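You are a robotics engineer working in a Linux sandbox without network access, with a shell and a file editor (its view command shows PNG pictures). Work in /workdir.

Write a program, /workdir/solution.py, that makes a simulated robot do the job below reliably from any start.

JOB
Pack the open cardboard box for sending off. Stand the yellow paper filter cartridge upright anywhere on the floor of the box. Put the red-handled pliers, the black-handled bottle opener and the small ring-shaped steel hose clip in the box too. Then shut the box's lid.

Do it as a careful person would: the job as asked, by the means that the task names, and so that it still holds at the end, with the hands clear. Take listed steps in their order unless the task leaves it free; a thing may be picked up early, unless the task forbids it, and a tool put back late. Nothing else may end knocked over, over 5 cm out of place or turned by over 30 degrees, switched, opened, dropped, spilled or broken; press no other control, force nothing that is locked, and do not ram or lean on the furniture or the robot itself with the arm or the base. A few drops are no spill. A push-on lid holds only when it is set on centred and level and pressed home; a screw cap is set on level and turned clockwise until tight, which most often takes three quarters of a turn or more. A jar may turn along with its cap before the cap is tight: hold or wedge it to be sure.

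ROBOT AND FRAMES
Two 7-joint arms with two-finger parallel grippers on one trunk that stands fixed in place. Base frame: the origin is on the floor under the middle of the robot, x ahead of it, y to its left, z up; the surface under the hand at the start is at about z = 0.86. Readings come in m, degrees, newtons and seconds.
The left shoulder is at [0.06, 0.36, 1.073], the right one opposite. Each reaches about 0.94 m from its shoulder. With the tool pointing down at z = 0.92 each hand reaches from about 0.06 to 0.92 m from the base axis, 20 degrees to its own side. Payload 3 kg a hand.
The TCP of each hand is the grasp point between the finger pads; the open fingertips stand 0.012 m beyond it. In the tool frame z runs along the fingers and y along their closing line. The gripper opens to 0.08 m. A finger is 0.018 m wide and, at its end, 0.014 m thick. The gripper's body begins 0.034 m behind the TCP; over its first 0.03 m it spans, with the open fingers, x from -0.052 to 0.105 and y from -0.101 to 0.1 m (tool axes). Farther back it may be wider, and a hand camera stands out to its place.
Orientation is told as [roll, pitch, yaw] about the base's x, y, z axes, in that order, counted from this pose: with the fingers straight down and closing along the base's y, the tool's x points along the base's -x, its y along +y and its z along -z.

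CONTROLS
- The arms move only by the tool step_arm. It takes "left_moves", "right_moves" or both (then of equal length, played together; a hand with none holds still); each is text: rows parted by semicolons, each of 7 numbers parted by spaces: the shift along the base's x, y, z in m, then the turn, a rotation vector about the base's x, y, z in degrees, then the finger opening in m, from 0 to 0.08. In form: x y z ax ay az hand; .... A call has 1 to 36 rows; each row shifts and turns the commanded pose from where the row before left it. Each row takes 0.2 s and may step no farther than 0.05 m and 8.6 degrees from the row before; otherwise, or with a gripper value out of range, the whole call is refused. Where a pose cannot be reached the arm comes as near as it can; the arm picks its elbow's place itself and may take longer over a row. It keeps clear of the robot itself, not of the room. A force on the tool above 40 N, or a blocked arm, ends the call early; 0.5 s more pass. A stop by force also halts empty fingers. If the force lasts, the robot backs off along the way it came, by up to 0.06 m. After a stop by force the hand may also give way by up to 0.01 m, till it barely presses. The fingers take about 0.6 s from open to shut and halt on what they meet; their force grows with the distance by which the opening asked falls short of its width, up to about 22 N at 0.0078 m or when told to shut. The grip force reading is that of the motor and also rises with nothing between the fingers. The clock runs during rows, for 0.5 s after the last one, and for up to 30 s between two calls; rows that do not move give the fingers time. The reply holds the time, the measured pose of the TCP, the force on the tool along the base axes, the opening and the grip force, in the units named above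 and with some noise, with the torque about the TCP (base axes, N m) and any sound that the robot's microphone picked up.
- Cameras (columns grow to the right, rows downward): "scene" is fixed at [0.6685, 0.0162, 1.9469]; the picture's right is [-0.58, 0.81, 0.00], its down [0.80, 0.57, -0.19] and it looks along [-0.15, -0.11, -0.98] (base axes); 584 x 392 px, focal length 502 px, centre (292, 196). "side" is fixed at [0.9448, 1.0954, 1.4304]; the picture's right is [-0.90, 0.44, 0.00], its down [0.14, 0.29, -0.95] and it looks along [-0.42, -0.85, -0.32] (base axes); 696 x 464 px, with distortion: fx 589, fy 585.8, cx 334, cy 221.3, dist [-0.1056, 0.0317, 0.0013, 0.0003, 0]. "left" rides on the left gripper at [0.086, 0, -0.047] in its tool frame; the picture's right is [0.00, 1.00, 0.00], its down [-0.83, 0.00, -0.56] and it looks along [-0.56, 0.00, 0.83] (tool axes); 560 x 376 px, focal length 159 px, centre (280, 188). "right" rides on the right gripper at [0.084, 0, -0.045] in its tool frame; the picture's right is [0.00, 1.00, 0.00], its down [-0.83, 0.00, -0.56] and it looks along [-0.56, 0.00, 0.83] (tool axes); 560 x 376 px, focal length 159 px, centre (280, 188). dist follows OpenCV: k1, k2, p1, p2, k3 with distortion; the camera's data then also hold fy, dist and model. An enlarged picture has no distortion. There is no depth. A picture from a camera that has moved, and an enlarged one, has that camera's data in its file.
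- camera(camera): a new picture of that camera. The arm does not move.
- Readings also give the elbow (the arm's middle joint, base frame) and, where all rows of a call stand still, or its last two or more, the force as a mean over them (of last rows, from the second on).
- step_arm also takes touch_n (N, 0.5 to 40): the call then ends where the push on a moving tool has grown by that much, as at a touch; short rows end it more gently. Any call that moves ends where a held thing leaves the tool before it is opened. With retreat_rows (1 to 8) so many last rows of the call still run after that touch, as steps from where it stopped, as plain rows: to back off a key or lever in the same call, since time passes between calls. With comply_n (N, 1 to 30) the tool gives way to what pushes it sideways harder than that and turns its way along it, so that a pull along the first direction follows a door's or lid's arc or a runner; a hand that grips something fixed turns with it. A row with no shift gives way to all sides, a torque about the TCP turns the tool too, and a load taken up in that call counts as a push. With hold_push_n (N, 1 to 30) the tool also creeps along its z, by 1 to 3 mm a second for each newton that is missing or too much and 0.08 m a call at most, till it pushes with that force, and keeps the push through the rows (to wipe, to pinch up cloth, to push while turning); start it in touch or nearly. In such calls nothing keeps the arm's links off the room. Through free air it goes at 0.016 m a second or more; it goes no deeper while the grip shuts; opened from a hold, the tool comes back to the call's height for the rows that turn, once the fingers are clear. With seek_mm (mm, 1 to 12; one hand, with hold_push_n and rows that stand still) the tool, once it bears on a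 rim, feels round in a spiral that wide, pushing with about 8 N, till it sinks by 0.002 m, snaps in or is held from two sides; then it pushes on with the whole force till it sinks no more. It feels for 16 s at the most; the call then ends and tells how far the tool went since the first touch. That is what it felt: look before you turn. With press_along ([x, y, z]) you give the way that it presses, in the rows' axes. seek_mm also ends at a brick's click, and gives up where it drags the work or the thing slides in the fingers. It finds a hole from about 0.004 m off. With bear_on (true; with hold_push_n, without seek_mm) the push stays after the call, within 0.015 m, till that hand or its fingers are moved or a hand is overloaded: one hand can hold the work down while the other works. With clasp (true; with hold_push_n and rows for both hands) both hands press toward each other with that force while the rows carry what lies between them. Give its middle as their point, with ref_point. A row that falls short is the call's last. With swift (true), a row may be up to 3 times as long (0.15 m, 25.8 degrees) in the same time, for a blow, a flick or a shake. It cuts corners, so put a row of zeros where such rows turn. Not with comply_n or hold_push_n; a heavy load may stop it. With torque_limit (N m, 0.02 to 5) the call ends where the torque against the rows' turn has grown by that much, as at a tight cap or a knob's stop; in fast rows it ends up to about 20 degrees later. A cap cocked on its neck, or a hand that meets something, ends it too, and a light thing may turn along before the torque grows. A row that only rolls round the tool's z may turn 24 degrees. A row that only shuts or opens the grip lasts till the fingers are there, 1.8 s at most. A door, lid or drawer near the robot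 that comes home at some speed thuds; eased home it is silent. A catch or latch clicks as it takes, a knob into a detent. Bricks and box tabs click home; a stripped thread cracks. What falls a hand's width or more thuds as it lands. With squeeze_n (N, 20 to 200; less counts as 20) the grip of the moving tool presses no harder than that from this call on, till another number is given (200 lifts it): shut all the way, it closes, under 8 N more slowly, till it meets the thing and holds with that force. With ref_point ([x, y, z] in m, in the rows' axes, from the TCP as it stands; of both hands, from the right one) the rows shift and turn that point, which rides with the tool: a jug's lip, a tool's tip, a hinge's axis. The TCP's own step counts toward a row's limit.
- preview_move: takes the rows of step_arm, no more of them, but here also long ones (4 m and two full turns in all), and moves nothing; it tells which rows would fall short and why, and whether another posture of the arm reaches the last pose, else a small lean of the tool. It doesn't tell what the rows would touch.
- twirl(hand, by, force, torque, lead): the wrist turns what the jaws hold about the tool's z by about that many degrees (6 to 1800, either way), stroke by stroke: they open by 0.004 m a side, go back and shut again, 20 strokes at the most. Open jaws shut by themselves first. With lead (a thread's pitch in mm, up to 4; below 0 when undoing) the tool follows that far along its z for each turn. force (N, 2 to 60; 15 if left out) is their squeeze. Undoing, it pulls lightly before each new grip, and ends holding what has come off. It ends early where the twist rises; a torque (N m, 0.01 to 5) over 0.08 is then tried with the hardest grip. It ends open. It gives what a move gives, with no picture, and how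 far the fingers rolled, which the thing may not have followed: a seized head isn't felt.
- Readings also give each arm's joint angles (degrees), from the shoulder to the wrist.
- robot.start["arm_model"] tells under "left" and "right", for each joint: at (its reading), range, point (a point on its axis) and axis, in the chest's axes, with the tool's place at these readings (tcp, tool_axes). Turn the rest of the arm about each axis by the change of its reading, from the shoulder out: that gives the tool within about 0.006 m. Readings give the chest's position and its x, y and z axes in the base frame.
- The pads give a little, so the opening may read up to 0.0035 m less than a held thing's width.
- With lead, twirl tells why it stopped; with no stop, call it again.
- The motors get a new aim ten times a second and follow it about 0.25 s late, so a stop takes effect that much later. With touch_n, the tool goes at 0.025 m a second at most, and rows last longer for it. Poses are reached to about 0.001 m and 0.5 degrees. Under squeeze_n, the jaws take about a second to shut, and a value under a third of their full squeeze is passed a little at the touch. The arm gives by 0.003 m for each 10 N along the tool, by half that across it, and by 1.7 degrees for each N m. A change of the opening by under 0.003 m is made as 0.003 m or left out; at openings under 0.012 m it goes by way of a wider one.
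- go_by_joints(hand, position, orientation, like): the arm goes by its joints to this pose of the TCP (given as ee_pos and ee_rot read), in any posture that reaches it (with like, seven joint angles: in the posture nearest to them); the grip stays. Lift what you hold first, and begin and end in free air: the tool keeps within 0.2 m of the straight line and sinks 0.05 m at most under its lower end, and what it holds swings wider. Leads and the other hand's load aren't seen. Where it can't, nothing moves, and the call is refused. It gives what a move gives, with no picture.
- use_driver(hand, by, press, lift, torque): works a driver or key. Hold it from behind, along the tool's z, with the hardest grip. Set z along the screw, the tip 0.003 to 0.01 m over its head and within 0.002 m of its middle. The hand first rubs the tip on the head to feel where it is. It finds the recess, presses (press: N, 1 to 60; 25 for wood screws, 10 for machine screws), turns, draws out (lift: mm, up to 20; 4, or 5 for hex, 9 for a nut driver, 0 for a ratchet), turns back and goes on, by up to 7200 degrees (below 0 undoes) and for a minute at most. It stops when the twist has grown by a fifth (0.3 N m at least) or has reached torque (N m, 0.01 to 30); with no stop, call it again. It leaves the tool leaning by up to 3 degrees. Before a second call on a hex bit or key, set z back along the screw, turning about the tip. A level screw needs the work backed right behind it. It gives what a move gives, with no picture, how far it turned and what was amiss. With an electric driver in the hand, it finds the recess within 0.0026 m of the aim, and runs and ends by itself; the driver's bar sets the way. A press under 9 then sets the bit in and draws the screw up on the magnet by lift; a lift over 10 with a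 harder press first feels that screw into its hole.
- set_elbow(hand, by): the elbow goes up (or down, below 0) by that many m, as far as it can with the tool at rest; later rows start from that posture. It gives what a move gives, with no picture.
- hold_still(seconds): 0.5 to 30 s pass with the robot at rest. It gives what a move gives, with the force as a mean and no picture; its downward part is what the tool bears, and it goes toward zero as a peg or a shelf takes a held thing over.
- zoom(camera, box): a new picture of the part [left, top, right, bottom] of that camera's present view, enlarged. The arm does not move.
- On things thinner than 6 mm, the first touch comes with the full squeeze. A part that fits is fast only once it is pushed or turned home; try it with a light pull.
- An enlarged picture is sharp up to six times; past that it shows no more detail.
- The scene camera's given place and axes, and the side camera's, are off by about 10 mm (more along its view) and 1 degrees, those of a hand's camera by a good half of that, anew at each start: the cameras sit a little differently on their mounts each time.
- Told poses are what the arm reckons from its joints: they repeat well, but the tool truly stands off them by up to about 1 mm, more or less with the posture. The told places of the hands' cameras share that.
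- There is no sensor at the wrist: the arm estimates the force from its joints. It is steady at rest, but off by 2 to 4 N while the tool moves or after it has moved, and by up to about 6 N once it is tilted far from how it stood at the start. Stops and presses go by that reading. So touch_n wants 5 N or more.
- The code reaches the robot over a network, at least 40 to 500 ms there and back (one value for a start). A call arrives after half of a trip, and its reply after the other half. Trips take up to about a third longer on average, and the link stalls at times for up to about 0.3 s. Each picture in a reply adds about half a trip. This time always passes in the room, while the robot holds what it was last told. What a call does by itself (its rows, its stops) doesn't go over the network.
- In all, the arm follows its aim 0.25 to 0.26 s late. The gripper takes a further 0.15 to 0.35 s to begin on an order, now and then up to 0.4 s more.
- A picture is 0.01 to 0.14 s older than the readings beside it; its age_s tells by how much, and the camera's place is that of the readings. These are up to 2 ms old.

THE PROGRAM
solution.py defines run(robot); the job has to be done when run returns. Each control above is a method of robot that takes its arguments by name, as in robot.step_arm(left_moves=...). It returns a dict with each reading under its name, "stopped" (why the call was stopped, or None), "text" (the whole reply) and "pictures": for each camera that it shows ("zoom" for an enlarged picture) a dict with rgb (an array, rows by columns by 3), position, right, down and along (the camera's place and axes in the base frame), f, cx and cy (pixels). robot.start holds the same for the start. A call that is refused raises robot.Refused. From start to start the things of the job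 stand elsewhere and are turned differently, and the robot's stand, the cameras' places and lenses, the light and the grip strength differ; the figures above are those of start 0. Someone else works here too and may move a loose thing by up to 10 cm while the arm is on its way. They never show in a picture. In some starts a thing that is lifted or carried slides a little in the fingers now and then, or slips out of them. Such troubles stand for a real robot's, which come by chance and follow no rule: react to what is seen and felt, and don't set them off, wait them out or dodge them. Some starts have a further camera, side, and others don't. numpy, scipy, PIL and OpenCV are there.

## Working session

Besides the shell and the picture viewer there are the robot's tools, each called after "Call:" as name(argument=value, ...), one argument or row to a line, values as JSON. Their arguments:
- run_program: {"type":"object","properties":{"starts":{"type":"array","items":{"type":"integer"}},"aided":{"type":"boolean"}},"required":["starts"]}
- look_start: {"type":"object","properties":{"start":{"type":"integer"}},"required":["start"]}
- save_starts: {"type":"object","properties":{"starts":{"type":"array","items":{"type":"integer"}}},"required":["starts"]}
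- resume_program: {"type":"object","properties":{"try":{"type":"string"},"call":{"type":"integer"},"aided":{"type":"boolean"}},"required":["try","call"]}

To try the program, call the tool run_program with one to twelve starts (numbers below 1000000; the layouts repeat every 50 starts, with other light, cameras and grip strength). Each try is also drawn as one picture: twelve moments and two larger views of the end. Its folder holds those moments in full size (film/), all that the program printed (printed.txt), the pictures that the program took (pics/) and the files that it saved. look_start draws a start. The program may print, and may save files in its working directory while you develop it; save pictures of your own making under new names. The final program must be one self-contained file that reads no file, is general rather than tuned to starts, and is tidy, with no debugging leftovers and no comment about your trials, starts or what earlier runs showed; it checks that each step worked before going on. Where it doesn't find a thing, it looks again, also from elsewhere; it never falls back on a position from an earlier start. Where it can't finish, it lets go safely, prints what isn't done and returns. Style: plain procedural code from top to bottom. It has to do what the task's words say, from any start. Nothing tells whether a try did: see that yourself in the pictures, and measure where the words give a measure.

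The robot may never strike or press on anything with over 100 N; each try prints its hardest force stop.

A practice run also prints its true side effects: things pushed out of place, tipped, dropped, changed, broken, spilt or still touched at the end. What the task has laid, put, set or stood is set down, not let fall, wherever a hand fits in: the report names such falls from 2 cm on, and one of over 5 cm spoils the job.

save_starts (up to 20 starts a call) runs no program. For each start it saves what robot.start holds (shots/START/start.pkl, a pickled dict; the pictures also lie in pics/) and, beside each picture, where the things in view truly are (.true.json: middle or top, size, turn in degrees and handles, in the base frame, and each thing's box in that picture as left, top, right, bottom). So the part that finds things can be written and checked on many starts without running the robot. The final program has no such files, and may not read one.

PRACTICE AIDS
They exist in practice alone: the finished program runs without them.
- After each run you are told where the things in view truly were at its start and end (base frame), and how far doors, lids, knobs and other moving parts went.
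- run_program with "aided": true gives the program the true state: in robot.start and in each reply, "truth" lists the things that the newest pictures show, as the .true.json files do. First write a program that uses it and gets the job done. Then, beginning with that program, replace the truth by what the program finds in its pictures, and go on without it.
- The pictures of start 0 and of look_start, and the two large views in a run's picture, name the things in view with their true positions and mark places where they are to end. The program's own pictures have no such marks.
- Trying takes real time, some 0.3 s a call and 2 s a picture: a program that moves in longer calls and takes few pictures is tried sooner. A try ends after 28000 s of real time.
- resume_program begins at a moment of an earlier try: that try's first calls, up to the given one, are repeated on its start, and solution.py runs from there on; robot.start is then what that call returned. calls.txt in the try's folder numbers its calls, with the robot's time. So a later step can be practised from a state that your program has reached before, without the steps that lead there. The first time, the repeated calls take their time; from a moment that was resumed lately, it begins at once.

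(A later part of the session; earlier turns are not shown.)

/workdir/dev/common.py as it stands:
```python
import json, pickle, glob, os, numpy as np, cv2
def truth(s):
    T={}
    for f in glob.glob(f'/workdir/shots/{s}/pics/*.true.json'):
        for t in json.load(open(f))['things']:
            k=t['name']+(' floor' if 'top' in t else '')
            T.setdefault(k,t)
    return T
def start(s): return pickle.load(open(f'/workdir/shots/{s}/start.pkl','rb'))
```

```bash
cd /workdir && cat src/h_job.py
```

```text
# ---------------------------------------------------------------- packing

def spin_between(before, now):
    """How far a thing has turned, where that matters to the fingers."""
    return wrap(now['yaw'] - before['yaw']) * (now['name'] not in ROUND or has_fallen(now))


def has_moved(before, now):
    return (np.linalg.norm(now['at'] - before['at']) > 0.008 or now['lying'] != before['lying']
            or abs(now.get('spread', 0) - before.get('spread', 0)) > 4 or abs(spin_between(before, now)) > 10)


def approach(world, name, detour):
    """Bring the open fingers close over a thing, planning anew until it is seen where it was thought to be.

    It is measured from the hover, and seen to be still there just before the fingers go round it.
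    Once a search has found it in the same place, the close looks are no longer needed.
    """
    confirmed = False
    for _ in range(6):
        before = world['things'][name]
        plan = plan_move(world, before, detour)
        hand = plan['hand']
        middle = (0.55, 0.07 * SIDE[hand], 1.27, 0)
        world['room'] = None if plan['direct'] else room_map(look_from(world, hand, middle)[0])
        travel(world, hand, plan['hover'], plan['opening'])
        if note(world, close_look(world, hand, before)) or confirmed:
            now = world['things'][name]
            change = compose((now['at'], turn(Z, spin_between(before, now))), (-before['at'], np.eye(3)))
            plan.update({key: compose(change, plan[key]) for key in ('hover', 'near', 'pose')})
            if has_moved(before, now) or pick_gap(world, hand, plan, obstacles(world, name)) < 0.002:
                continue
            if not go_in(world, hand, [plan['hover'], plan['near']], 0.01):
                last = close_look(world, hand, now)
                if confirmed or (last['score'] > 0.3 and np.linalg.norm(last['at'] - now['at']) < 0.016):
                    return plan
        forget(world, name)
        search(world, name)
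        confirmed = not has_moved(before, world['things'][name])
    raise Failed(f'the {name} does not stay in its place')


def take(world, plan):
    """Go the rest of the way down, grip the thing, check its width and lift it."""
    hand, name = plan['hand'], plan['name']
    forget(world, name)
    if go_in(world, hand, [plan['pose']], 0.01):
        raise Failed(f'the fingers met something on their way to the {name}')
    set_opening(world, hand, SHUT)
    if abs(opening_of(world, hand) - plan['grip']['width']) > 0.007:
        set_opening(world, hand, plan['opening'])
        raise Failed(f'the grip on the {name} failed')
    world['held'] = dict(plan, grip=dict(plan['grip'], width=opening_of(world, hand)))
    world['asked'][hand] = opening_of(world, hand) - SQUEEZE
    back_out(world)


def release(world, ground):
    """Note where the thing is, ease the grip so that it slides down the pads, open just enough and back out."""
    hand, name = world['held']['hand'], world['held']['name']
    world['things'][name], world['held'] = held_thing(world, ground), None
    for opening in opening_of(world, hand) + np.array([0.001, PLAY]):
        set_opening(world, hand, opening)
    back_out(world)


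def lower_and_release(world, pose, ground):
    """Lower the held thing to the pose, or till it touches just short of that, and let go."""
    hand, name = world['held']['hand'], world['held']['name']
    follow(world, hand, [shifted(pose, HOVER * Z)], 0.015)
    if not go_in(world, hand, [shifted(pose, 0.012 * Z)], 0.01):
        follow(world, hand, [shifted(pose, -0.0007 * Z)], 0.003, touch_n=TOUCH)
    if tool_pose(world, hand)[0][2] > pose[0][2] + 0.012:
        world['unreached'].append((hand, pose))
        raise Failed(f'the {name} met something on its way down')
    release(world, ground)


def set_down(world):
    """Set the held thing down on free bench, or else where it was taken from."""
    held = world['held']
    pose = (best_set_down(world, held)[1] if world['room'] is not None else None) or held['pose']
    travel(world, held['hand'], shifted(pose, HOVER * Z))
    lower_and_release(world, pose, FLOOR if over_box(world['box'], pose[0]) else BENCH)


def packing_pose(world, spot):
    held = world['held']
    cost, pose, spot = best_packing(world, held['hand'], held['name'], held['grip'], spot)
    if cost >= BARRED:
        raise Failed(f"there is no room for the {held['name']} in the box")
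    return pose, spot


def put_in_box(world):
    """Carry the held thing over the box, measure the box from there, put the thing in and look at the result."""
    hand, name = world['held']['hand'], world['held']['name']
    pose, spot = packing_pose(world, world['held']['spot'])
    travel(world, hand, shifted(pose, 0.1 * Z))
    if name not in ROUND and abs(opening_of(world, hand) - world['held']['grip']['width']) > 0.0008:
        raise Failed(f'the {name} slid in the fingers')
    recheck_box(world, look(world, hand))
    lower_and_release(world, packing_pose(world, spot)[0], FLOOR)
    check_contents(world)


def unpacked(world):
    """The things that are not in the box, or not upright if they have to be."""
    packed = [name for name, thing in world['things'].items()
              if is_inside(thing) and not (name == 'filter' and thing['lying'])]
    return [name for name in HEIGHT if name not in packed]


def next_thing(world):
    """The first thing that is not packed; before the pliers, the filter if it stands in their way and can be moved."""
    name = unpacked(world)[0]
    if name == 'pliers':
        slot = [world['side'] * SLOTS['filter'][0], SLOTS['filter'][1]]
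        if np.linalg.norm(to_box(world['box'], world['things']['filter']['at'])[:2] - slot) > 0.018:
            if move_cost(world, 'filter') < 6:
                return 'filter'
            world['side'] = choose_side(world)
    return name


def pack(world):
    """Put the things in the box one by one, going over what went wrong."""
    detours, setbacks = dict.fromkeys(HEIGHT, DETOUR), collections.Counter()
    for _ in range(50):
        try:
            if world['held']:
                set_down(world)
            if world['box']['score'] < BOX_FITS or not world['side']:
                measure_box(world)
                world['side'] = world['side'] or choose_side(world)
            if not unpacked(world):
                return
            name = next_thing(world)
            if name not in world['things']:
                search(world, name)
                continue
            take(world, approach(world, name, detours[name]))
            if world['held']['direct']:
                put_in_box(world)
            else:
                detours[name] *= 2
                set_down(world)
        except Failed as trouble:
            print(trouble)
            setbacks[str(trouble)] += 1
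            if setbacks[str(trouble)] >= (2 if isinstance(trouble, Missing) else 7):
                raise
    raise Failed('too many attempts went wrong')


# ---------------------------------------------------------------- shutting the lid

def pushing_poses(world, hand, points):
    """Poses of the upright hand, its fingers side by side along the hinge, at points in the box's frame."""
    ways = [[(from_box(world['box'], point), tool_axes(world['box']['yaw'] + facing)) for point in points]
            for facing in (90, -90)]
    return min(ways, key=lambda way: max(abs(twist(world, hand, pose)) for pose in way))


def behind_edge(lid):
    """Where the TCP is when the side of the fingers meets the lid's free edge."""
    return lid_edge(lid) + CARD / 2 * card_direction(lid + 90) + [0, 0.0095, 0.006]


def from_behind(lid, end):
    """The way of the TCP that pushes the lid's free edge from one angle to another."""
    return [behind_edge(lid) + 0.015 * Y] + [behind_edge(angle) for angle in spaced(lid, end, 3)]


def on_lid(lid):
    """Where the TCP is when the fingertips meet the lid's outside."""
    return HINGE + (LID - 0.014) * card_direction(lid) + CARD / 2 * card_direction(lid + 90) + [0, 0.009, 0.012]


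def push_along(world, points, leave, force=15):
    """Come down with shut fingers to the first point, push along the rest, and leave by this shift."""
    hand = box_hand(world)
    way = pushing_poses(world, hand, points)
    travel(world, hand, within_reach(world, hand, shifted(way[0], 0.06 * Z)), SHUT)
    follow(world, hand, way[:1], 0.015)
    follow(world, hand, way[1:], 0.006, touch_n=force)
    away = shifted(tool_pose(world, hand), box_frame(world['box'])[1] @ leave)
    follow(world, hand, [away, within_reach(world, hand, shifted(away, 0.06 * Z))], 0.015)


def raise_lid(world):
    """Push the lid from behind till it stands nearly upright."""
    lid = world['box']['lid']
    push_along(world, from_behind(lid, 100), 0.01 * Y)
    world['box']['lid'] = 100.0


def fold_flap(world):
    """Press the flap's edge down along its arc to its stop."""
    box = world['box']
    tips = [lid_edge(box['lid']) + (FLAP - 0.003) * card_direction(box['lid'] - angle) + 0.0135 * Z
            for angle in spaced(min(box['flap'], 90), FLAP_TUCKED + 12, 5)]
    push_along(world, [tips[0] + 0.012 * Z] + tips, 0.01 * Z, TOUCH)
    box['flap'] = FLAP_TUCKED


def lower_lid(world):
    """Push the lid over and down till it lies on the box."""
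    lid = world['box']['lid']
    points = from_behind(lid, 85) if lid > 85 else [on_lid(lid + 6)]
    push_along(world, points + [on_lid(angle) for angle in spaced(min(lid, 80), -1, 3)], 0.01 * Z)
    world['box']['lid'] = 0.0


def shut_lid(world):
    for _ in range(10):
        try:
            measure_box(world)
            box = world['box']
            if box['lid'] < 3:
                return
            if box['lid'] > 107:
                raise_lid(world)
            elif box['flap'] < 88 and box['lid'] > 60:
                fold_flap(world)
            else:
                lower_lid(world)
        except Failed as trouble:
            print(trouble)
    raise Failed('the lid would not shut')


# ---------------------------------------------------------------- the job

def let_go(world):
    """Lower what is still held straight down till it touches, and let go of it."""
    hand = world['held']['hand']
    pose = tool_pose(world, hand)
    go_in(world, hand, [shifted(pose, (BENCH + 0.016 - pose[0][2]) * Z)], 0.01)
    release(world, BENCH)


def run(robot):
    world = new_world(robot)
    try:
        survey(world)
        pack(world)
        shut_lid(world)
        print('The box is packed and shut.')
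    except (Failed, robot.Refused) as trouble:
        print(f"Stopped: {trouble}. Not packed: {', '.join(unpacked(world)) or 'nothing'}. The lid is not shut.")
    for step in (set_down, let_go):
        with contextlib.suppress(Failed, robot.Refused):
            if world['held']:
                step(world)
    for hand in SIDE:
        with contextlib.suppress(Failed, robot.Refused):
            park(world, [hand])
```

```bash
cd /workdir && cat src/d_room.py && cat dev/t_room.py && cat dev/load.py && ls -d runs/* 2>/dev/null | tail -5; ls
```

```text
# ---------------------------------------------------------------- room for the arm

DOWN = np.diag([-1.0, 1, -1])
SIDE = {'left': 1, 'right': -1}
UPPER_ARM, FOREARM, ELBOW_BEND, WRIST_BACK, WRIST_ASIDE = 0.3266, 0.3928, 0.0825, 0.207, 0.088
MOST_STRETCH, MOST_TWIST = 0.69, 148
AMPLE = 0.03
BARRED = 100.0
HEIGHT = {'filter': FILTER_HEIGHT, 'pliers': 0.016, 'opener': 0.023, 'clip': 0.012}


def tool_axes(yaw, lean=(0, 0, 0)):
    return Rotation.from_rotvec(np.radians(lean)).as_matrix() @ turn(Z, yaw) @ DOWN


def yaw_and_lean(axes):
    """The inverse of tool_axes: a turn about the vertical, then a level rotation vector."""
    axis = np.cross(axes[:, 2], Z)
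    lean = axis * np.arctan2(np.linalg.norm(axis), -axes[2, 2]) / max(np.linalg.norm(axis), 1e-9)
    return bearing(-Rotation.from_rotvec(-lean).apply(axes[:, 0])), np.degrees(lean)


def twist(world, hand, pose):
    """How far the last joint stands from the middle of its range."""
    return wrap(yaw_and_lean(pose[1])[0] - bearing(pose[0] - world['shoulder'][hand]) + 45 * SIDE[hand])


def wrist_centre(world, hand, pose):
    behind = pose[0] - WRIST_BACK * pose[1][:, 2]
    inward = (world['shoulder'][hand] - behind) * [1, 1, 0]
    inward -= (inward @ pose[1][:, 2]) * pose[1][:, 2]
    return behind + WRIST_ASIDE * inward / np.linalg.norm(inward)


def stretch(world, hand, pose):
    return np.linalg.norm(wrist_centre(world, hand, pose) - world['shoulder'][hand])


def strain(world, hand, pose):
    """How awkward a pose is for an arm; BARRED or more out of its reach."""
    length, angle = stretch(world, hand, pose), abs(twist(world, hand, pose))
    refused = any(hand == other and np.allclose(pose[0], position, atol=0.03) and np.allclose(pose[1], axes, atol=0.15)
                  for other, (position, axes) in world['unreached'])
    excess = max(0, 100 * (length - MOST_STRETCH), angle - MOST_TWIST)
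    if refused or excess or length < 0.22 or pose[1][2, 2] > -0.55:
        return BARRED + excess
    return 0.4 * max(0, length - 0.65) / 0.04 + 0.4 * max(0, angle - 120) / 30 + 0.1 * angle / 150


def block(x, y, z, radius=0.0):
    """A prism: a block over these ranges, widened by the radius in its own x-y plane."""
    spans = np.array([x, y, z], float)
    return spans.mean(1), np.eye(3), np.ptp(spans, axis=1) / 2, radius


def bar(start, end, across, half_width, radius):
    """A prism from one point to another, round in the plane square to across."""
    along = (end - start) / np.linalg.norm(end - start)
    across = across - (across @ along) * along
    across /= np.linalg.norm(across)
    half = np.array([np.linalg.norm(end - start) / 2, 0, half_width])
    return (start + end) / 2, np.stack([along, np.cross(across, along), across], 1), half, radius


def moved(pose, prisms):
    return [(*compose(pose, (middle, axes)), half, radius) for middle, axes, half, radius in prisms]


HAND = [block((-0.02, 0.02), (-0.094, 0.094), (-0.04, -0.032)),
        block((-0.026, 0.026), (-0.1, 0.1), (-0.046, -0.04)),
        block((-0.032, 0.032), (-0.104, 0.104), (-0.105, -0.046)),
        block((-0.052, -0.03), (-0.018, 0.018), (-0.082, -0.044)),
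        block((0.03, 0.11), (-0.025, 0.025), (-0.1, -0.051)),
        block((0, 0), (-0.06, 0.06), (-0.16, -0.11), 0.032),
        block((0, 0), (0, 0), (-0.21, -0.1), 0.048)]
FINGER = [(0.009, 0.0155, (-0.008, 0.012)), (0.0105, 0.021, (-0.02, -0.008)), (0.0105, 0.026, (-0.034, -0.02))]


def finger_prisms(pose, opening):
    return moved(pose, [block((-width, width), (side * opening / 2, side * (opening / 2 + depth)), span)
                        for width, depth, span in FINGER for side in (-1, 1)])


def link_prisms(world, hand, pose):
    """The wrist and the forearm, with the elbow up."""
    shoulder, wrist = world['shoulder'][hand], wrist_centre(world, hand, pose)
    length = np.linalg.norm(wrist - shoulder)
    along, across = (wrist - shoulder) / length, heading(bearing(wrist - shoulder) - 90)
    ahead = min((UPPER_ARM ** 2 - FOREARM ** 2 + length ** 2) / (2 * length), UPPER_ARM)
    elbow = shoulder + ahead * along + np.sqrt(UPPER_ARM ** 2 - ahead ** 2) * np.cross(across, along)
    elbow += ELBOW_BEND * np.cross(across, wrist - elbow) / FOREARM
    inner = 0.035 * SIDE[hand] * across
    return [bar(pose[0] - WRIST_BACK * pose[1][:, 2], wrist, across, 0.06, 0.052),
            bar(wrist + inner, elbow + inner, across, 0.095, 0.056)]


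def thing_prisms(name, frame):
    height = (0, HEIGHT[name])
    if name == 'pliers':
        parts = [block((-0.08, -0.01), (-0.021, 0.021), height, 0.007),
                 block((-0.01, 0.012), (-0.016, 0.016), height, 0.007),
                 block((0.02, 0.078), (0, 0), height, 0.0125)]
    elif name == 'opener':
        parts = [block((-0.06, 0.012), (0, 0), height, 0.0105), block((0.04, 0.058), (-0.01, 0.01), height, 0.01),
                 block((0.012, 0.04), (0, 0), height, 0.007)]
    else:
        parts = [block((0, 0), (0, 0), height, FILTER_RADIUS if name == 'filter' else CLIP_RADIUS + 0.004)]
    return moved(frame, parts)


def thing_frame(thing):
    """The pose of a thing's foot; the filter's z runs along its axis."""
    if thing['name'] == 'filter' and thing['lying']:
        foot = thing['at'] + FILTER_RADIUS * Z - FILTER_HEIGHT / 2 * heading(thing['yaw'])
        return foot, turn(Z, thing['yaw']) @ turn(Y, 90)
    return thing['at'], turn(Z, thing['yaw'])


def thing_points(thing):
    flat = lattice(np.arange(-0.09, 0.095, 0.003), np.arange(-0.03, 0.031, 0.003))
    flat = flat[stroke_distance(flat, OUTLINES[thing['name']]) < 0.0015]
    levels = spaced(0.006, HEIGHT[thing['name']], 0.011)
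    return placed(thing_frame(thing), np.vstack([np.insert(flat, 2, z, axis=1) for z in levels]))


def lid_section(lid, flap):
    reach = np.append(np.arange(0, 0.03, 0.002), spaced(0.03, LID, 0.008))
    return np.vstack([HINGE + reach[:, None] * card_direction(lid), spaced(lid_edge(lid), flap_edge(lid, flap), 0.006)])


def box_points(box):
    """Points on the walls, and on both faces of the lid with a margin for the doubt about its angle."""
    xs, ys = spaced(-INNER_X, INNER_X, 0.003), spaced(INNER_FRONT, INNER_Y, 0.004)
    depths = np.array([0, 0.006, 0.014, 0.024, 0.036, 0.05])
    cards = np.vstack([lid_section(box['lid'], box['flap']) + 0.004 * card_direction(box['lid'] - 90),
                       lid_section(box['lid'] + 3, box['flap'])[15:]])
    return from_box(box, np.vstack([lattice(xs, [BOX_FRONT, INNER_FRONT], FRONT_RIM - depths),
                                    lattice(xs, [INNER_Y], RIM - depths),
                                    lattice([-BOX_X, -INNER_X, INNER_X, BOX_X], ys, RIM - depths),
                                    (cards[:, None] + xs[:, None] * X).reshape(-1, 3)]))


def obstacles(world, but=None, names=HEIGHT, with_box=True):
    """Points on the box and the things, as three rows."""
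    parts = [thing_points(thing) for name, thing in world['things'].items() if name != but and name in names]
    parts += [box_points(world['box'])] if with_box and world['box'] else []
    return np.ascontiguousarray(np.vstack(parts + [np.zeros((0, 3))]).T)


def gap(prisms, points):
    """The least distance between the prisms and the points, or AMPLE; below 0 where they meet."""
    least = AMPLE
    for middle, axes, half, radius in prisms:
        extent = np.abs(axes) @ (half + [radius, radius, 0]) + max(least, 0)
        near = points[:, (np.abs(points - middle[:, None]) < extent[:, None]).all(0)]
        if near.size:
            beyond = np.abs(axes.T @ (near - middle[:, None])) - half[:, None]
            aside = np.hypot(*np.maximum(beyond[:2], 0)) + np.minimum(beyond[:2].max(0), 0) - radius
            outside = np.hypot(np.maximum(aside, 0), np.maximum(beyond[2], 0))
            least = min(least, (outside + np.minimum(np.maximum(aside, beyond[2]), 0)).min())
    return least


def lowest(prisms):
    return min(middle[2] - np.abs(axes[2]) @ half - radius * np.linalg.norm(axes[2, :2])
               for middle, axes, half, radius in prisms)


def arm_gap(world, hand, pose, opening, points):
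    body = moved(pose, HAND) + link_prisms(world, hand, pose)
    return min(gap(finger_prisms(pose, opening) + body, points), lowest(body) - BENCH)


def crowding(distance, wanted):
    """The cost of a gap that is less than wanted."""
    return max(0, 1 - distance / wanted) ** 2 + BARRED * (np.clip(1.5 - distance / 0.001, 0, None))
exec(open('/workdir/dev/load.py').read())
W=dict(box=dict(x=.502,y=-.2877,yaw=55.6,lid=129.5,flap=58),side=-1,unreached=[],shoulder={'left':np.array([.06,.36,1.073]),'right':np.array([.06,-.36,1.073])},things={})
D=pickle.load(open('/workdir/runs/024_start67/rec.pkl','rb'))
r=D['track'][0][1]; print(r.get('chest position'))
for R in D['rec']:
    if R['fn'] in('in_box',) and R['call']<130: print(R['call'],R['out'])
    if R['fn']=='refine_box' and 60<R['call']<130: print(R['call'],R['out'])
W['things']['filter']=dict(name='filter',at=from_box(W['box'],[-.063,.025,FLOOR]),yaw=0,lying=False)
for yaw in (55.6,55.2):
  W['box']['yaw']=yaw
  for g in GRIPS['pliers']:
    if g['packs']:
        c,pose,spot=best_packing(W,'right','pliers',g)
        if pose is None: print('barred'); continue
        ev=obstacles(W,'pliers'); 
        print(yaw,'%.2f'%c,np.array(spot)*[1e3,1e3,1,1e3,1],'twist %.0f'%twist(W,'right',pose),'str %.3f'%stretch(W,'right',pose),'gaps',np.array([gap(finger_prisms(pose,.054),ev),gap(moved(pose,HAND),ev),gap(link_prisms(W,'right',pose),ev)])*1e3)
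import pickle,time,sys,glob,json
for f in sorted(glob.glob('/workdir/src/[a-g]_*.py')): exec(open(f).read())
np.set_printoptions(precision=1,suppress=True,linewidth=170)
NM={'new filter element':'filter','pliers':'pliers','bottle opener':'opener','hose clip':'clip'}
def mine(n,t):
    off={'pliers':[0,.008,0],'clip':[.0005,.0055,0]}.get(n,[0,0,0])
    return np.array(t['centre'])+turn(Z,t['yaw'])@off, t['yaw']-(90 if n=='clip' else 0)
def rep(n,t,f):
    if not f or 'at' not in f: return 'none'
    c,y=mine(n,t); return '%.2f %s %.0f%s'%(f['score'],(f['at']-c)[:2]*1000,wrap(f['yaw']-y)*(n!='filter'),' L' if n=='filter' and f['lying'] else '')
def data9(s):
    cal=pickle.load(open('/workdir/dev/cal.pkl','rb'))
    D=pickle.load(open(f'/workdir/runs/009_start{s}/data.pkl','rb'))
    V=[(h,remount(p,cal[s,h]),[remount(q,cal[s,h]) for q in z]) for h,p,z in D['views']]
    H=[(NM[m],t,remount(zs[0],cal[s,'left']),P) for m,t,w,zs,(P,R) in D['hover']]
    return D['truth'],V,H
def recs(run):
    """records of a try with rgb attached to the pictures"""
    D=pickle.load(open(f'/workdir/runs/{run}/rec.pkl','rb'))
    files=[f for f in sorted(glob.glob(f'/workdir/runs/{run}/pics/*.png'),key=lambda f:int(f.split('/')[-1].split('_')[0])) if '/000_' not in f]
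    looks=[r for r in D['rec'] if r['fn']=='look']
    assert len(files)==len(looks),(len(files),len(looks))
    F={r['call']:f for r,f in zip(looks,files)}
    G=dict.fromkeys(('left','right'),np.ones(3))
    def fill(x):
        if isinstance(x,dict) and 'call' in x and 'along' in x: return balanced(dict(x,rgb=cv2.imread(F[x['call']])[...,::-1].copy(),file=F[x['call']]),G[x['hand']])
        if isinstance(x,list): return [fill(y) for y in x]
        return x
    G.update(D.get('gains') or {h:grey_gains([fill(r['out']) for r in looks if r['out']['hand']==h and r['out']['f']<170][:2]) for h in G}) if run[:3]!='012' else G.update({h:grey_gains([fill(r['out']) for r in [r for r in looks if r['out']['hand']==h and r['out']['f']<170][:2]]) for h in G})
    D['fill']=fill; D['G']=G
    return D
def tbox(T):
    f=T['cardboard box floor']; return dict(x=f['top'][0],y=f['top'][1],yaw=f['yaw'],lid=T['cardboard box lid']['now'],flap=T['cardboard box tuck flap']['now'])
runs/028_start45
runs/028_start46
runs/028_start47
runs/028_start48
runs/028_start49
dev
pics
runs
shots
solution.py
src
start0
```

```bash
cd /workdir && cat src/f_moves.py src/g_survey.py
```

```text
# ---------------------------------------------------------------- moving and looking

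TOUCH = 7
LOWEST_CARRY = 0.94
# A held thing is gripped only so far, so that the fingers don't snap shut and flick it away if it slips.
SQUEEZE = 0.0085


def tool_pose(world, hand):
    readings = world['readings']
    axes = Rotation.from_euler('xyz', readings[f'{hand}_ee_rot'], degrees=True).as_matrix() @ DOWN
    return np.array(readings[f'{hand}_ee_pos']), axes


def opening_of(world, hand):
    return world['readings'][f'{hand}_opening']


def holding(world, hand):
    return world['held'] is not None and world['held']['hand'] == hand


def load_prisms(world, hand, pose):
    held = world['held']
    return thing_prisms(held['name'], compose(pose, inverse(held['grip']['pose']))) if holding(world, hand) else []


def held_thing(world, ground):
    """The held thing as it would be on the ground level under the hand."""
    held = world['held']
    at, axes = compose(tool_pose(world, held['hand']), inverse(held['grip']['pose']))
    tipped = held['name'] == 'filter' and axes[2, 2] < 0.5
    at = at + tipped * FILTER_HEIGHT / 2 * axes[:, 2]
    yaw, lying = bearing(axes[:, 0]), held['lying']
    if held['name'] == 'filter':
        yaw, lying = bearing(axes[:, 2]) * tipped, tipped
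    return {'name': held['name'], 'at': np.append(at[:2], ground), 'yaw': yaw, 'lying': lying, 'score': 1.0}


def check_held(world, hand):
    held, lost = world['held'], 'left the tool' in (world['readings']['stopped'] or '')
    if holding(world, hand) and (lost or opening_of(world, hand) < held['grip']['width'] - 0.6 * SQUEEZE):
        world['last seen'][held['name']], world['held'] = held_thing(world, BENCH), None
        raise Failed(f"the {held['name']} slipped out of the fingers")


def set_opening(world, hand, opening):
    world['asked'][hand] = min(opening, OPEN)
    for _ in range(3):
        world['readings'] = world['robot'].step_arm(**{f'{hand}_moves': f"0 0 0 0 0 0 {world['asked'][hand]:.4f}"})
        if not world['readings']['stopped']:
            break


def follow(world, hand, way, step, **options):
    """Move through the poses in steps no longer than this; tells why the arm stopped early, if it did."""
    rows = []
    for start, end in itertools.pairwise([tool_pose(world, hand)] + way):
        change = np.append(end[0] - start[0], np.degrees(Rotation.from_matrix(end[1] @ start[1].T).as_rotvec()))
        count = int(np.ceil(max(np.linalg.norm(change[:3]) / step, np.linalg.norm(change[3:]) / 8, 1)))
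        rows += [' '.join(f'{value:.5f}' for value in (*change / count, world['asked'][hand]))] * count
    for first in range(0, len(rows), 36):
        moves = {f'{hand}_moves': ';'.join(rows[first:first + 36])}
        if f'{hand} hand would fall short' in world['robot'].preview_move(**moves):
            world['unreached'].append((hand, way[-1]))
            raise Failed(f'the {hand} arm cannot reach a pose')
        world['readings'] = world['robot'].step_arm(**moves, **options)
        check_held(world, hand)
        if world['readings']['stopped']:
            return world['readings']['stopped']
    return None


def go_in(world, hand, way, step):
    """Feel the way into a tight place, noting where it began; tells why the arm stopped early, if it did."""
    world['way out'] = world['way out'] or (hand, tool_pose(world, hand))
    return follow(world, hand, way, step, touch_n=TOUCH)


def back_out(world):
    """Leave a tight place, with the fingers as they are."""
    if world['way out']:
        hand, pose = world['way out']
        follow(world, hand, [pose], 0.015)
        world['way out'] = None


def keep_elbow_up(world, hand):
    """Raise the elbow where it has drifted to one side."""
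    shoulder = world['shoulder'][hand]
    across = heading(bearing(tool_pose(world, hand)[0] - shoulder) + 90)
    if abs((world['readings'][f'{hand}_elbow'] - shoulder) @ across) > 0.06:
        world['readings'] = world['robot'].set_elbow(hand=hand, by=0.2)


def within_reach(world, hand, pose):
    """The pose, drawn toward the shoulder as far as is needed to reach it."""
    inward = 0.004 * heading(bearing(world['shoulder'][hand] - pose[0]))
    while stretch(world, hand, pose) > MOST_STRETCH:
        pose = shifted(pose, inward)
    return pose


def route(world, hand, start, goal, level):
    """Poses that lead up to the level, across and down, with the last joint staying within its range."""
    first, last = (np.hstack([pose[0], twist(world, hand, pose), yaw_and_lean(pose[1])[1]]) for pose in (start, goal))
    high_first, high_last = first.copy(), last.copy()
    high_first[2], high_last[2] = max(first[2], level), max(last[2], level)
    way = []
    for a, b in itertools.pairwise([first, high_first, high_last, last]):
        count = int(np.ceil(max(np.linalg.norm((b - a)[:3]) / 0.03, np.linalg.norm((b - a)[3:]) / 6)))
        for values in np.linspace(a, b, count + 1)[1:]:
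            yaw = values[3] + bearing(values[:3] - world['shoulder'][hand]) - 45 * SIDE[hand]
            way.append(within_reach(world, hand, (values[:3], tool_axes(yaw, values[4:]))))
    return way


def cross_over(world, hand, goal, opening):
    """Go to a pose by the lowest way that is clear; empty fingers take this opening."""
    back_out(world)
    held = world['held'] if holding(world, hand) else None
    points = obstacles(world)
    width = opening_of(world, hand) if held else max(opening, opening_of(world, hand))

    def room(pose):
        return min(arm_gap(world, hand, pose, width, points), gap(load_prisms(world, hand, pose), points))

    start = tool_pose(world, hand)
    wanted = min(0.025, room(start), room(goal)) - 0.003
    levels = list(np.arange(LOWEST_CARRY, 1.25, 0.03))
    if np.linalg.norm(goal[0] - start[0]) < 0.03:
        levels.insert(0, 0)
    best = (-np.inf, None)
    for level in levels:
        way = route(world, hand, start, goal, level)
        best = max(best, (min(map(room, way), default=AMPLE), way), key=lambda pair: pair[0])
        if best[0] >= wanted:
            break
    if best[0] < min(wanted, 0.003):
        world['unreached'].append((hand, goal))
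        raise Failed(f'the {hand} arm has no clear way')
    if not held:
        world['asked'][hand] = opening
    stopped = follow(world, hand, best[1], 0.016 if held else 0.04)
    if stopped:
        raise Failed(f'the {hand} arm stopped on its way: {stopped}')
    keep_elbow_up(world, hand)


def park(world, hands):
    """Take those of these hands that are over the bench up and out to their own sides."""
    for hand in sorted(world['out'] & set(hands)):
        cross_over(world, hand, (np.array([0.4, 0.56 * SIDE[hand], 1.25]), tool_axes(0)), OPEN)
        world['out'].remove(hand)


def travel(world, hand, goal, opening=OPEN):
    """Go to a pose, with the other arm out of the way."""
    park(world, set(SIDE) - {hand})
    world['out'].add(hand)
    cross_over(world, hand, goal, opening)


def look(world, hand, points=None):
    """A picture from a hand's camera, with the parts that block its view; with points, enlarged to hold just these."""
    pose = tool_pose(world, hand)
    if points is None:
        pic = world['robot'].camera(camera=hand)['pictures'][hand]
    else:
        lens = world['lens'][hand]
        position, axes = compose(pose, lens['mount'])
        pixels = project(dict(lens, position=position, right=axes[:, 0], down=axes[:, 1], along=axes[:, 2]), points)
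        size = np.array(lens['rgb'].shape[1::-1])
        low = np.clip(pixels.min(0) - 4, 0, size - 60)
        high = np.clip(pixels.max(0) + 4, low + 60, size)
        pic = world['robot'].zoom(camera=hand, box=[int(value) for value in (*low, *high)])['pictures']['zoom']
    prisms = finger_prisms(pose, opening_of(world, hand)) + moved(pose, HAND[:3]) + load_prisms(world, hand, pose)
    blind = [placed((middle, axes), lattice(*[[-1, 1]] * 3) * (half + [radius, radius, 0] + 0.003))
             for middle, axes, half, radius in prisms]
    return dict(balanced(remount(pic, world['mounting'][hand]), world['gains'][hand]), blind=blind)


def corners(area, z=BENCH + 0.01):
    return lattice(area[:2], area[2:], [z])


def nearest_hand(world, point):
    return min(SIDE, key=lambda hand: np.linalg.norm(world['shoulder'][hand] - point))


def go_and_face(world, hand, target, turned_by, slant, distance):
    """Put the upright hand where its camera sees the target from so far and so much off the vertical."""
    yaw = bearing(target - world['shoulder'][hand]) + turned_by
    eye = target + distance * (np.cos(np.radians(slant)) * Z - np.sin(np.radians(slant)) * heading(yaw))
    pose = shifted((eye, tool_axes(yaw)), -tool_axes(yaw) @ world['lens'][hand]['mount'][0])
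    travel(world, hand, within_reach(world, hand, pose))

# ---------------------------------------------------------------- keeping track of the box and the things

# Places (x, y, z, yaw) from which the left hand looks over the bench; the right hand's are their mirror images.
STATIONS = [(0.55, 0.38, 1.27, 0), (0.55, 0.0, 1.26, 0), (0.6, 0.14, 1.21, -90)]
MORE_STATIONS = [(0.56, 0.3, 1.2, 75), (0.45, 0.1, 1.2, -40), (0.68, 0.2, 1.17, -150), (0.42, 0.3, 1.2, -70)]
LIKELY = {'filter': 0.45, 'pliers': 0.55, 'opener': 0.5, 'clip': 0.55}
SURE = 0.75
BOX_FITS = 0.8


def new_world(robot):
    start = robot.start
    world = {'robot': robot, 'readings': start, 'asked': dict.fromkeys(SIDE, OPEN), 'out': set(SIDE), 'way out': None,
             'unreached': [], 'box': None, 'side': None, 'things': {}, 'held': None, 'last seen': {}, 'room': None,
             'first views': {}, 'box without clip': None, 'shoulder': {}, 'lens': {},
             'mounting': dict.fromkeys(SIDE, np.zeros(6)), 'gains': dict.fromkeys(SIDE, np.ones(3))}
    for hand in SIDE:
        pic = start['pictures'][hand]
        world['shoulder'][hand] = np.add(start['chest position'], start['arm_model'][hand]['point'][0])
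        camera = pic['position'], camera_axes(pic)
        world['lens'][hand] = dict(pic, mount=compose(inverse(tool_pose(world, hand)), camera))
    return world


def look_from(world, hand, station):
    """A wide picture from a station, then four enlarged ones, and the area of the bench that these show."""
    x, y, z, yaw = station
    pose = np.array([x, y * SIDE[hand], z]), tool_axes(yaw * SIDE[hand])
    travel(world, hand, within_reach(world, hand, pose))
    under = tool_pose(world, hand)[0] * [1, 1, 0], turn(Z, yaw * SIDE[hand])
    tiles = [placed(under, corners(around(middle, 0.12))) for middle in lattice([-0.09, 0.15], [-0.115, 0.115])]
    low, high = np.min(tiles, (0, 1)), np.max(tiles, (0, 1))
    return [look(world, hand)] + [look(world, hand, tile) for tile in tiles], (low[0], high[0], low[1], high[1])


def calibrated_views(world, hand):
    """Look from the stations until the hand's camera is calibrated; gives the corrected views."""
    views = [look_from(world, hand, station) for station in STATIONS[:-1]]
    world['gains'][hand] = grey_gains([pics[0] for pics, _ in views])
    views = [([balanced(pic, world['gains'][hand]) for pic in pics], area) for pics, area in views]
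    own_side = (0.33, 0.95, *sorted([-0.3 * SIDE[hand], 0.6 * SIDE[hand]]))
    for station in STATIONS[-1:] + MORE_STATIONS:
        views.append(look_from(world, hand, station))
        error, count = mounting_error([pics for pics, _ in views], own_side)
        if count >= 60:
            break
    world['mounting'][hand] = error
    views = [([remount(pic, error) for pic in pics], area) for pics, area in views]
    world['first views'].update({(hand, station): pics for station, (pics, _) in zip(STATIONS, views)})
    return views


def is_inside(thing):
    return thing['at'][2] > (BENCH + FLOOR) / 2


def on_bench(world, name, pics, area):
    """The best match for a thing on the bench."""
    thing = find_filter(pics, area, BENCH) if name == 'filter' else find_flat(name, pics, area, BENCH)
    if name == 'pliers' and 0.25 < thing['score'] < SURE:
        thing = best_match([thing] + [find_flat(name, pics, area, BENCH, spread) for spread in (3, 6, 9, 12, 16, 20)])
    return dict(thing, score=0.0) if thing['score'] and over_box(world['box'], thing['at']) else thing


def in_box(world, name, pic):
    """The best match for a thing in the box."""
    box = world['box']
    others = [thing for thing in world['things'].values() if is_inside(thing) and thing['name'] != name]
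    if name == 'clip':
        return find_clip_in_box(pic, box, others, world['box without clip'])
    thing = find_flat(name, [pic], floor_area(box), FLOOR, free=free_floor(box, others * (name == 'opener')))
    if name == 'filter' and thing['score'] < SURE:
        thing = find_filter([pic], floor_area(box), FLOOR)
    return thing if thing['score'] and over_box(box, thing['at']) else dict(thing, score=0.0)


def close_look(world, hand, thing):
    """The best match for a thing that is thought to be under the hand."""
    name = thing['name']
    pic = look(world, hand, corners(around(thing['at'], 0.08 if name in ROUND else 0.12)))
    if is_inside(thing):
        return in_box(world, name, pic)
    match = on_bench(world, name, [pic], around(thing['at'], 0.18))
    if name == 'filter' and match['score'] < SURE and not thing['lying']:
        bore = find_flat(name, [pic], around(thing['at'], 0.035), BENCH)
        return bore if bore['score'] > SURE else match
    return thing if name == 'clip' and has_fallen(thing) and match['score'] < LIKELY[name] else match


def clip_from_above(world, hand, spot):
    """The best match for the clip, flat or on edge, from straight above a spot of the bench."""
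    go_and_face(world, hand, spot, 0, 0, 0.25)
    pic = look(world, hand, corners(around(spot, 0.07)))
    flat = on_bench(world, 'clip', [pic], around(spot, 0.07))
    if flat['score'] > LIKELY['clip']:
        return flat
    return dict(find_flat('clip on edge', [pic], around(spot, 0.04), BENCH), name='clip', lying=False)


def accept_box(world, box):
    """Take a new measurement of the box, with what is in it riding along; a poor fit puts the box in doubt."""
    if box['score'] < BOX_FITS:
        world['box']['score'] = 0.0
        raise Failed('the box is not as it was last seen')
    for thing in filter(is_inside, world['things'].values()):
        thing['at'] = from_box(box, to_box(world['box'], thing['at']))
        thing['yaw'] += (box['yaw'] - world['box']['yaw']) * thing['lying']
    world['box'] = box


def recheck_box(world, pic):
    """Measure the box's place in one picture. If it has been pushed away, its lid may have turned too."""
    box = refine_box([pic], world['box'])
    pushed = np.linalg.norm(box_frame(box)[0] - box_frame(world['box'])[0]) > 0.012
    accept_box(world, dict(box, score=0.0) if pushed else box)


def locate_box(world, pics):
    """Find the box in wide pictures, taking more of them until it fits."""
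    guess = world['box'] or {'lid': 125.0, 'flap': 60.0}
    for station in STATIONS + MORE_STATIONS:
        box = find_box(pics, guess['lid'], guess['flap']) if len(pics) > 2 else {'score': 0.0}
        if box['score'] > BOX_FITS:
            accept_box(world, box)
            return
        pics.append(look_from(world, 'right', station)[0][0])
    raise Failed('the box was not found')


def box_hand(world):
    return nearest_hand(world, box_frame(world['box'])[0])


def measure_box(world):
    """Measure the box's place and the angles of its lid and flap from two sides."""
    if world['box']['score'] < BOX_FITS:
        locate_box(world, [])
    hand, box, pics = box_hand(world), world['box'], []
    ends = np.vstack([lattice([0], [BOX_FRONT, BOX_BACK], [BENCH, RIM]), lid_edge(90), lid_edge(box['lid']),
                      flap_edge(box['lid'], box['flap'])])
    bounds = (ends[:, None] + lattice([-BOX_X - 0.02, BOX_X + 0.02], [-0.02, 0.02], [0])).reshape(-1, 3)
    for turned_by in (-50, 50):
        go_and_face(world, hand, from_box(box, [0, 0.03, 0.95]), turned_by, 22, 0.37)
        pics.append(look(world, hand, from_box(box, bounds)))
    accept_box(world, refine_box_and_lid(pics, box))


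def look_into_box(world, turned_by=0):
    """A picture of the box's floor from above; the box's place is measured in it anew."""
    hand, box = box_hand(world), world['box']
    go_and_face(world, hand, from_box(box, [0, 0, FLOOR]), turned_by, 7, 0.35)
    pic = look(world, hand, from_box(box, lattice([-0.14, 0.14], [-0.095, 0.095], [RIM])))
    recheck_box(world, pic)
    if not turned_by and 'clip' in world['things'] and not is_inside(world['things']['clip']):
        world['box without clip'] = pic
    return pic


def survey(world):
    """Calibrate the hand cameras, and find the box and the things in the same pictures."""
    views = {hand: calibrated_views(world, hand) for hand in SIDE}
    locate_box(world, [pics[0] for pics, _ in views['right'] + views['left'][1:]])
    for name in HEIGHT:
        for pics, area in views['left'] + views['right']:
            thing = on_bench(world, name, pics[1:], area)
            if thing['score'] > world['things'].get(name, {'score': LIKELY[name]})['score']:
                world['things'][name] = thing
            if thing['score'] > SURE:
                break


def forget(world, name):
    world['last seen'][name] = world['things'].pop(name)


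def note(world, thing):
    """Take a match for the thing if it is good enough. A fallen filter points away from where it stood."""
    name = thing['name']
    if thing['score'] < LIKELY[name]:
        return False
    before = world['things'].get(name) or world['last seen'].get(name)
    if name == 'filter' and thing['lying'] and before:
        top = before['yaw'] if before['lying'] else bearing(thing['at'] - before['at'])
        thing['yaw'] = top + wrap(thing['yaw'] - top, 180)
    world['things'][name] = thing
    return True


def found_near(world, name, spot):
    hand, area = nearest_hand(world, spot), around(spot, 0.19)
    go_and_face(world, hand, np.append(spot[:2], BENCH), 0, 25, 0.35)
    return note(world, on_bench(world, name, [look(world, hand, corners(area))], area))


def found_in_box(world, name):
    return any(note(world, in_box(world, name, look_into_box(world, turned_by))) for turned_by in (0, 60))


def found_on_bench(world, name):
    """Look from all stations. A clip that doesn't lie flat shows as a gleam that wasn't there at first."""
    for hand, station in [*itertools.product(SIDE, STATIONS), *itertools.product(SIDE, MORE_STATIONS)]:
        with contextlib.suppress(Failed):
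            pics, area = look_from(world, hand, station)
            if note(world, on_bench(world, name, pics[1:], area)):
                return True
            if name == 'clip' and station in STATIONS:
                spot, strength = fresh_steel(pics[1:], world['first views'][hand, station][1:], area, world['box'])
                if strength > 0.4 and note(world, clip_from_above(world, hand, spot)):
                    return True
    return False


def search(world, name):
    """Look for a thing where it was last seen, then all over the bench and in the box."""
    last = world['last seen'].get(name)
    if last and found_near(world, name, last['at']):
        return
    if last and over_box(world['box'], last['at'], -0.03) and found_in_box(world, name):
        return
    if found_on_bench(world, name) or found_in_box(world, name):
        return
    if name == 'filter' or not last or not over_box(world['box'], last['at']):
        raise Missing(f'the {name} was not found')
    print(f'the {name} went into the box and is nowhere on the bench, so it must lie covered')
    world['things'][name] = dict(last, at=np.append(last['at'][:2], FLOOR), score=0.0)


def check_contents(world):
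    """Look into the box for all that was seen or put in it."""
    pic = look_into_box(world)
    for name in HEIGHT:
        thing = world['things'].get(name)
        if thing and is_inside(thing) and thing['score'] and not note(world, in_box(world, name, pic)):
            forget(world, name)
```

```bash
cd /workdir && cat runs/028_start47/printed.txt; ls runs/028_start47 runs/028_start47/film; tail -40 runs/028_start47/calls.txt; cat dev/brief.sh; cat dev/t_plan.py; cat dev/edit.py; cat dev/build.sh
```

```text
the filter slipped out of the fingers
the filter slipped out of the fingers
no hand has room to move the pliers
no hand has room to move the pliers
no hand has room to move the pliers
no hand has room to move the pliers
no hand has room to move the pliers
no hand has room to move the pliers
no hand has room to move the pliers
Stopped: no hand has room to move the pliers. Not packed: pliers, opener, clip. The lid is not shut.
runs/028_start47:
calls.txt
film
film.png
pics
printed.txt
solution.py

runs/028_start47/film:
00_0s.png
01_15s.png
02_35s.png
03_58s.png
04_96s.png
05_135s.png
06_156s.png
07_191s.png
08_233s.png
09_275s.png
10_307s.png
11_362s.png
132 278.4 s zoom
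133 280.6 s preview_move
134 284.9 s step_arm
135 285.4 s preview_move
136 289.9 s step_arm
137 290.3 s camera
138 290.9 s zoom
139 291.5 s zoom
140 292.1 s zoom
141 292.8 s zoom
142 293.8 s preview_move
143 298.7 s step_arm
144 299.1 s zoom
145 300.3 s preview_move
146 302.8 s step_arm
147 303.2 s zoom
148 304.4 s preview_move
149 306.7 s step_arm
150 308.8 s step_arm
151 309.2 s preview_move
152 311.2 s step_arm
153 312.4 s preview_move
154 318.1 s step_arm
155 318.6 s preview_move
156 319.7 s step_arm
157 320.1 s preview_move
158 323.3 s step_arm
159 323.8 s preview_move
160 325.7 s step_arm
161 327.4 s step_arm
162 328.9 s step_arm
163 329.3 s preview_move
164 331.2 s step_arm
165 333.2 s preview_move
166 338.1 s step_arm
167 338.7 s preview_move
168 345.2 s step_arm
169 345.6 s zoom
170 355.1 s preview_move
171 361.6 s step_arm
#!/bin/bash
# events only
for r in "$@"; do echo "== $r"; grep -v "refine_box\|mounting_error\|in_box\|elbow\|push_along\|^\[4[0-9] \|STOPPED.*as much\|heard" runs/$r/log.txt | sed 's/stopped in row //; s/; the commanded.*//; s/ lid 13.*//; s/ direct / /' | cut -c1-125; done
import glob,time,sys
for f in sorted(glob.glob('/workdir/src/[a-e]_*.py')): exec(open(f).read())
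exec(open('/workdir/dev/common.py').read())
np.set_printoptions(precision=3,suppress=True,linewidth=170)
NM={'new filter element':'filter','pliers':'pliers','bottle opener':'opener','hose clip':'clip'}
def mine(n,t):
    off={'pliers':[0,.008,0],'clip':[.0005,.0055,0]}.get(n,[0,0,0])
    c=np.array(t['centre'])+turn(Z,t['yaw'])@off; c[2]=BENCH
    return dict(name=n,at=c,yaw=t['yaw']-(90 if n=='clip' else 0),lying=n!='filter')
def make(s):
    T=truth(s); f=T['cardboard box floor']
    return dict(box=dict(x=f['top'][0],y=f['top'][1],yaw=f['yaw'],lid=130.1,flap=59),things={n:mine(n,T[N]) for N,n in NM.items()},unreached=[],
      shoulder={'left':np.array([.06,.36,1.073]),'right':np.array([.06,-.36,1.073])})
def room(W):
    sh=(len(np.arange(*SHARED_AREA[:2],ROOM_CELL)),len(np.arange(*SHARED_AREA[2:],ROOM_CELL))); b=np.ones(sh,np.uint8)
    P=obstacles(W).T; c=np.clip(np.round((P[:,:2]-SHARED_AREA[::2])/ROOM_CELL).astype(int),0,np.array(sh)-1); b[tuple(c.T)]=0
    b[:40]=0; b[235:]=0; b[:,[0,-1]]=0
    cv2.fillConvexPoly(b,np.round((from_box(W['box'],[[-.12,-.07,0],[.12,-.07,0],[.12,.07,0],[-.12,.07,0]])[:,:2]-SHARED_AREA[::2])/ROOM_CELL).astype(int)[:,::-1],0)
    W['room']=cv2.distanceTransform(b,cv2.DIST_L2,5)*ROOM_CELL
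if __name__=='__main__':
  for s in map(int,sys.argv[1:]):
    try: W=make(s)
    except KeyError as e: print(s,'missing',e); continue
    t0=time.time(); W['side']=choose_side(W); o=['%+d'%W['side']]
    try:
      for n in HEIGHT:
        for k in range(3):
            p=plan_move(W,W['things'][n],1.5*3**k); pitch=np.linalg.norm(yaw_and_lean(p['pose'][1])[1])
            tag='%s%s%s'%(p['hand'][0],'%.0f'%pitch if pitch>1 else '','' if p['grip']['cost']<.35 else '*')
            if p['direct']:
                c,pose,spot=best_packing(W,p['hand'],n,p['grip']); fr=compose(pose,inverse(p['grip']['pose']))
                W['things'][n]=dict(W['things'][n],at=np.r_[fr[0][:2],FLOOR],yaw=bearing(fr[1][:,0])); o.append('%s %s %.1f+%.1f|'%(n[0].upper(),tag,p['cost']-c,c)); break
            room(W); c,pose=best_set_down(W,p); fr=compose(pose,inverse(p['grip']['pose']))
            W['things'][n]=dict(W['things'][n],at=fr[0],yaw=bearing(fr[1][:,0])); o.append('via %s %.1f'%(tag,c))
    except Exception as e: o.append('FAIL %r'%e)
    print(s,' '.join(o),'%.0fs'%(time.time()-t0),flush=True)
def edit(p, pairs):
    p='/workdir/'+p; s=open(p).read()
    for a,b in pairs:
        if isinstance(a,tuple):
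            i=s.index(a[0]); j=s.index(a[1],i) if a[1] else len(s); s=s[:i]+b+s[j:]
        else:
            assert s.count(a)==1,(p,a,s.count(a)); s=s.replace(a,b)
    open(p,'w').write(s)
#!/bin/bash
# dev/build.sh [final]
cd /workdir; cat src/[a-z]_*.py > /tmp/sol.py; [ "$1" = final ] || cat dev/z_log.py >> /tmp/sol.py
python3 -m py_compile /tmp/sol.py && cp /tmp/sol.py solution.py && wc -l solution.py
```

```bash
cd /workdir && ls shots | head -80; cat shots/47/pics/*scene*.true.json 2>/dev/null | head -c 3000; ls dev
```

```text
0
1
10
11
12
13
14
15
16
17
18
19
2
20
21
22
23
24
25
26
27
28
29
3
4
5
6
7
8
9
brief.sh
build.sh
cal.pkl
carries.py
carry2.py
common.py
door.txt
e1.py
e10.py
e11.py
e12.py
e13.py
e14.py
e15.py
e16.py
e17.py
e18.py
e19.py
e2.py
e20.py
e21.py
e22.py
e23.py
e3.py
e4.py
e5.py
e6.py
e7.py
e8.py
e9.py
edit.py
grips.py
l1.py
lib0.py
load.py
m.png
m0.png
m1.png
m2.png
m3.png
mkworld.py
mont.py
moves.py
pic.py
slides.py
solution_028.py
src_012
src_015
src_017
src_021
src_025
src_027
t2.py
t3.py
t4.py
t5.py
t_bias.py
t_box.py
t_bump.py
t_c2.py
t_c3.py
t_cal.py
t_chg.py
t_clip.py
t_close.py
t_deep.py
t_det.py
t_door.py
t_door2.py
t_door3.py
t_elbow.py
t_flap.py
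t_fp.py
t_fresh.py
t_gap.py
t_in.py
t_in2.py
t_layout.py
t_layout2.py
t_lid.py
t_lift.py
t_pl.py
t_plan.py
t_rel.py
t_rel2.py
t_rim.py
t_room.py
t_screw.py
t_under.py
t_wb.py
tr.py
v1.py
v2.py
v3.py
v4.py
v5.py
v6.py
v7.py
v8.py
world.pkl
z_log.py
z_resume.py
```

Call:
save_starts(
  starts=[30,31,32,33,34,35,36,37,38,39,40,41,42,43,44,45,46,47,48,49],
)

```text
shots/30: start.pkl, pics/000_scene.true.json, pics/000_right.true.json, pics/000_left.true.json, pics/000_side.true.json
shots/31: start.pkl, pics/000_scene.true.json, pics/000_right.true.json, pics/000_left.true.json, pics/000_side.true.json
shots/32: start.pkl, pics/000_scene.true.json, pics/000_right.true.json, pics/000_left.true.json, pics/000_side.true.json
shots/33: start.pkl, pics/000_scene.true.json, pics/000_right.true.json, pics/000_left.true.json, pics/000_side.true.json
shots/34: start.pkl, pics/000_scene.true.json, pics/000_right.true.json, pics/000_left.true.json, pics/000_side.true.json
shots/35: start.pkl, pics/000_scene.true.json, pics/000_right.true.json, pics/000_left.true.json, pics/000_side.true.json
shots/36: start.pkl, pics/000_scene.true.json, pics/000_right.true.json, pics/000_left.true.json, pics/000_side.true.json
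shots/37: start.pkl, pics/000_scene.true.json, pics/000_right.true.json, pics/000_left.true.json, pics/000_side.true.json
shots/38: start.pkl, pics/000_scene.true.json, pics/000_right.true.json, pics/000_left.true.json, pics/000_side.true.json
shots/39: start.pkl, pics/000_scene.true.json, pics/000_right.true.json, pics/000_left.true.json, pics/000_side.true.json
shots/40: start.pkl, pics/000_scene.true.json, pics/000_right.true.json, pics/000_left.true.json, pics/000_side.true.json
shots/41: start.pkl, pics/000_scene.true.json, pics/000_right.true.json, pics/000_left.true.json, pics/000_side.true.json
shots/42: start.pkl, pics/000_scene.true.json, pics/000_right.true.json, pics/000_left.true.json, pics/000_side.true.json
shots/43: start.pkl, pics/000_scene.true.json, pics/000_right.true.json, pics/000_left.true.json, pics/000_side.true.json
shots/44: start.pkl, pics/000_scene.true.json, pics/000_right.true.json, pics/000_left.true.json, pics/000_side.true.json
shots/45: start.pkl, pics/000_scene.true.json, pics/000_right.true.json, pics/000_left.true.json, pics/000_side.true.json
shots/46: start.pkl, pics/000_scene.true.json, pics/000_right.true.json, pics/000_left.true.json, pics/000_side.true.json
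shots/47: start.pkl, pics/000_scene.true.json, pics/000_right.true.json, pics/000_left.true.json, pics/000_side.true.json
shots/48: start.pkl, pics/000_scene.true.json, pics/000_right.true.json, pics/000_left.true.json, pics/000_side.true.json
shots/49: start.pkl, pics/000_scene.true.json, pics/000_right.true.json, pics/000_left.true.json, pics/000_side.true.json
```

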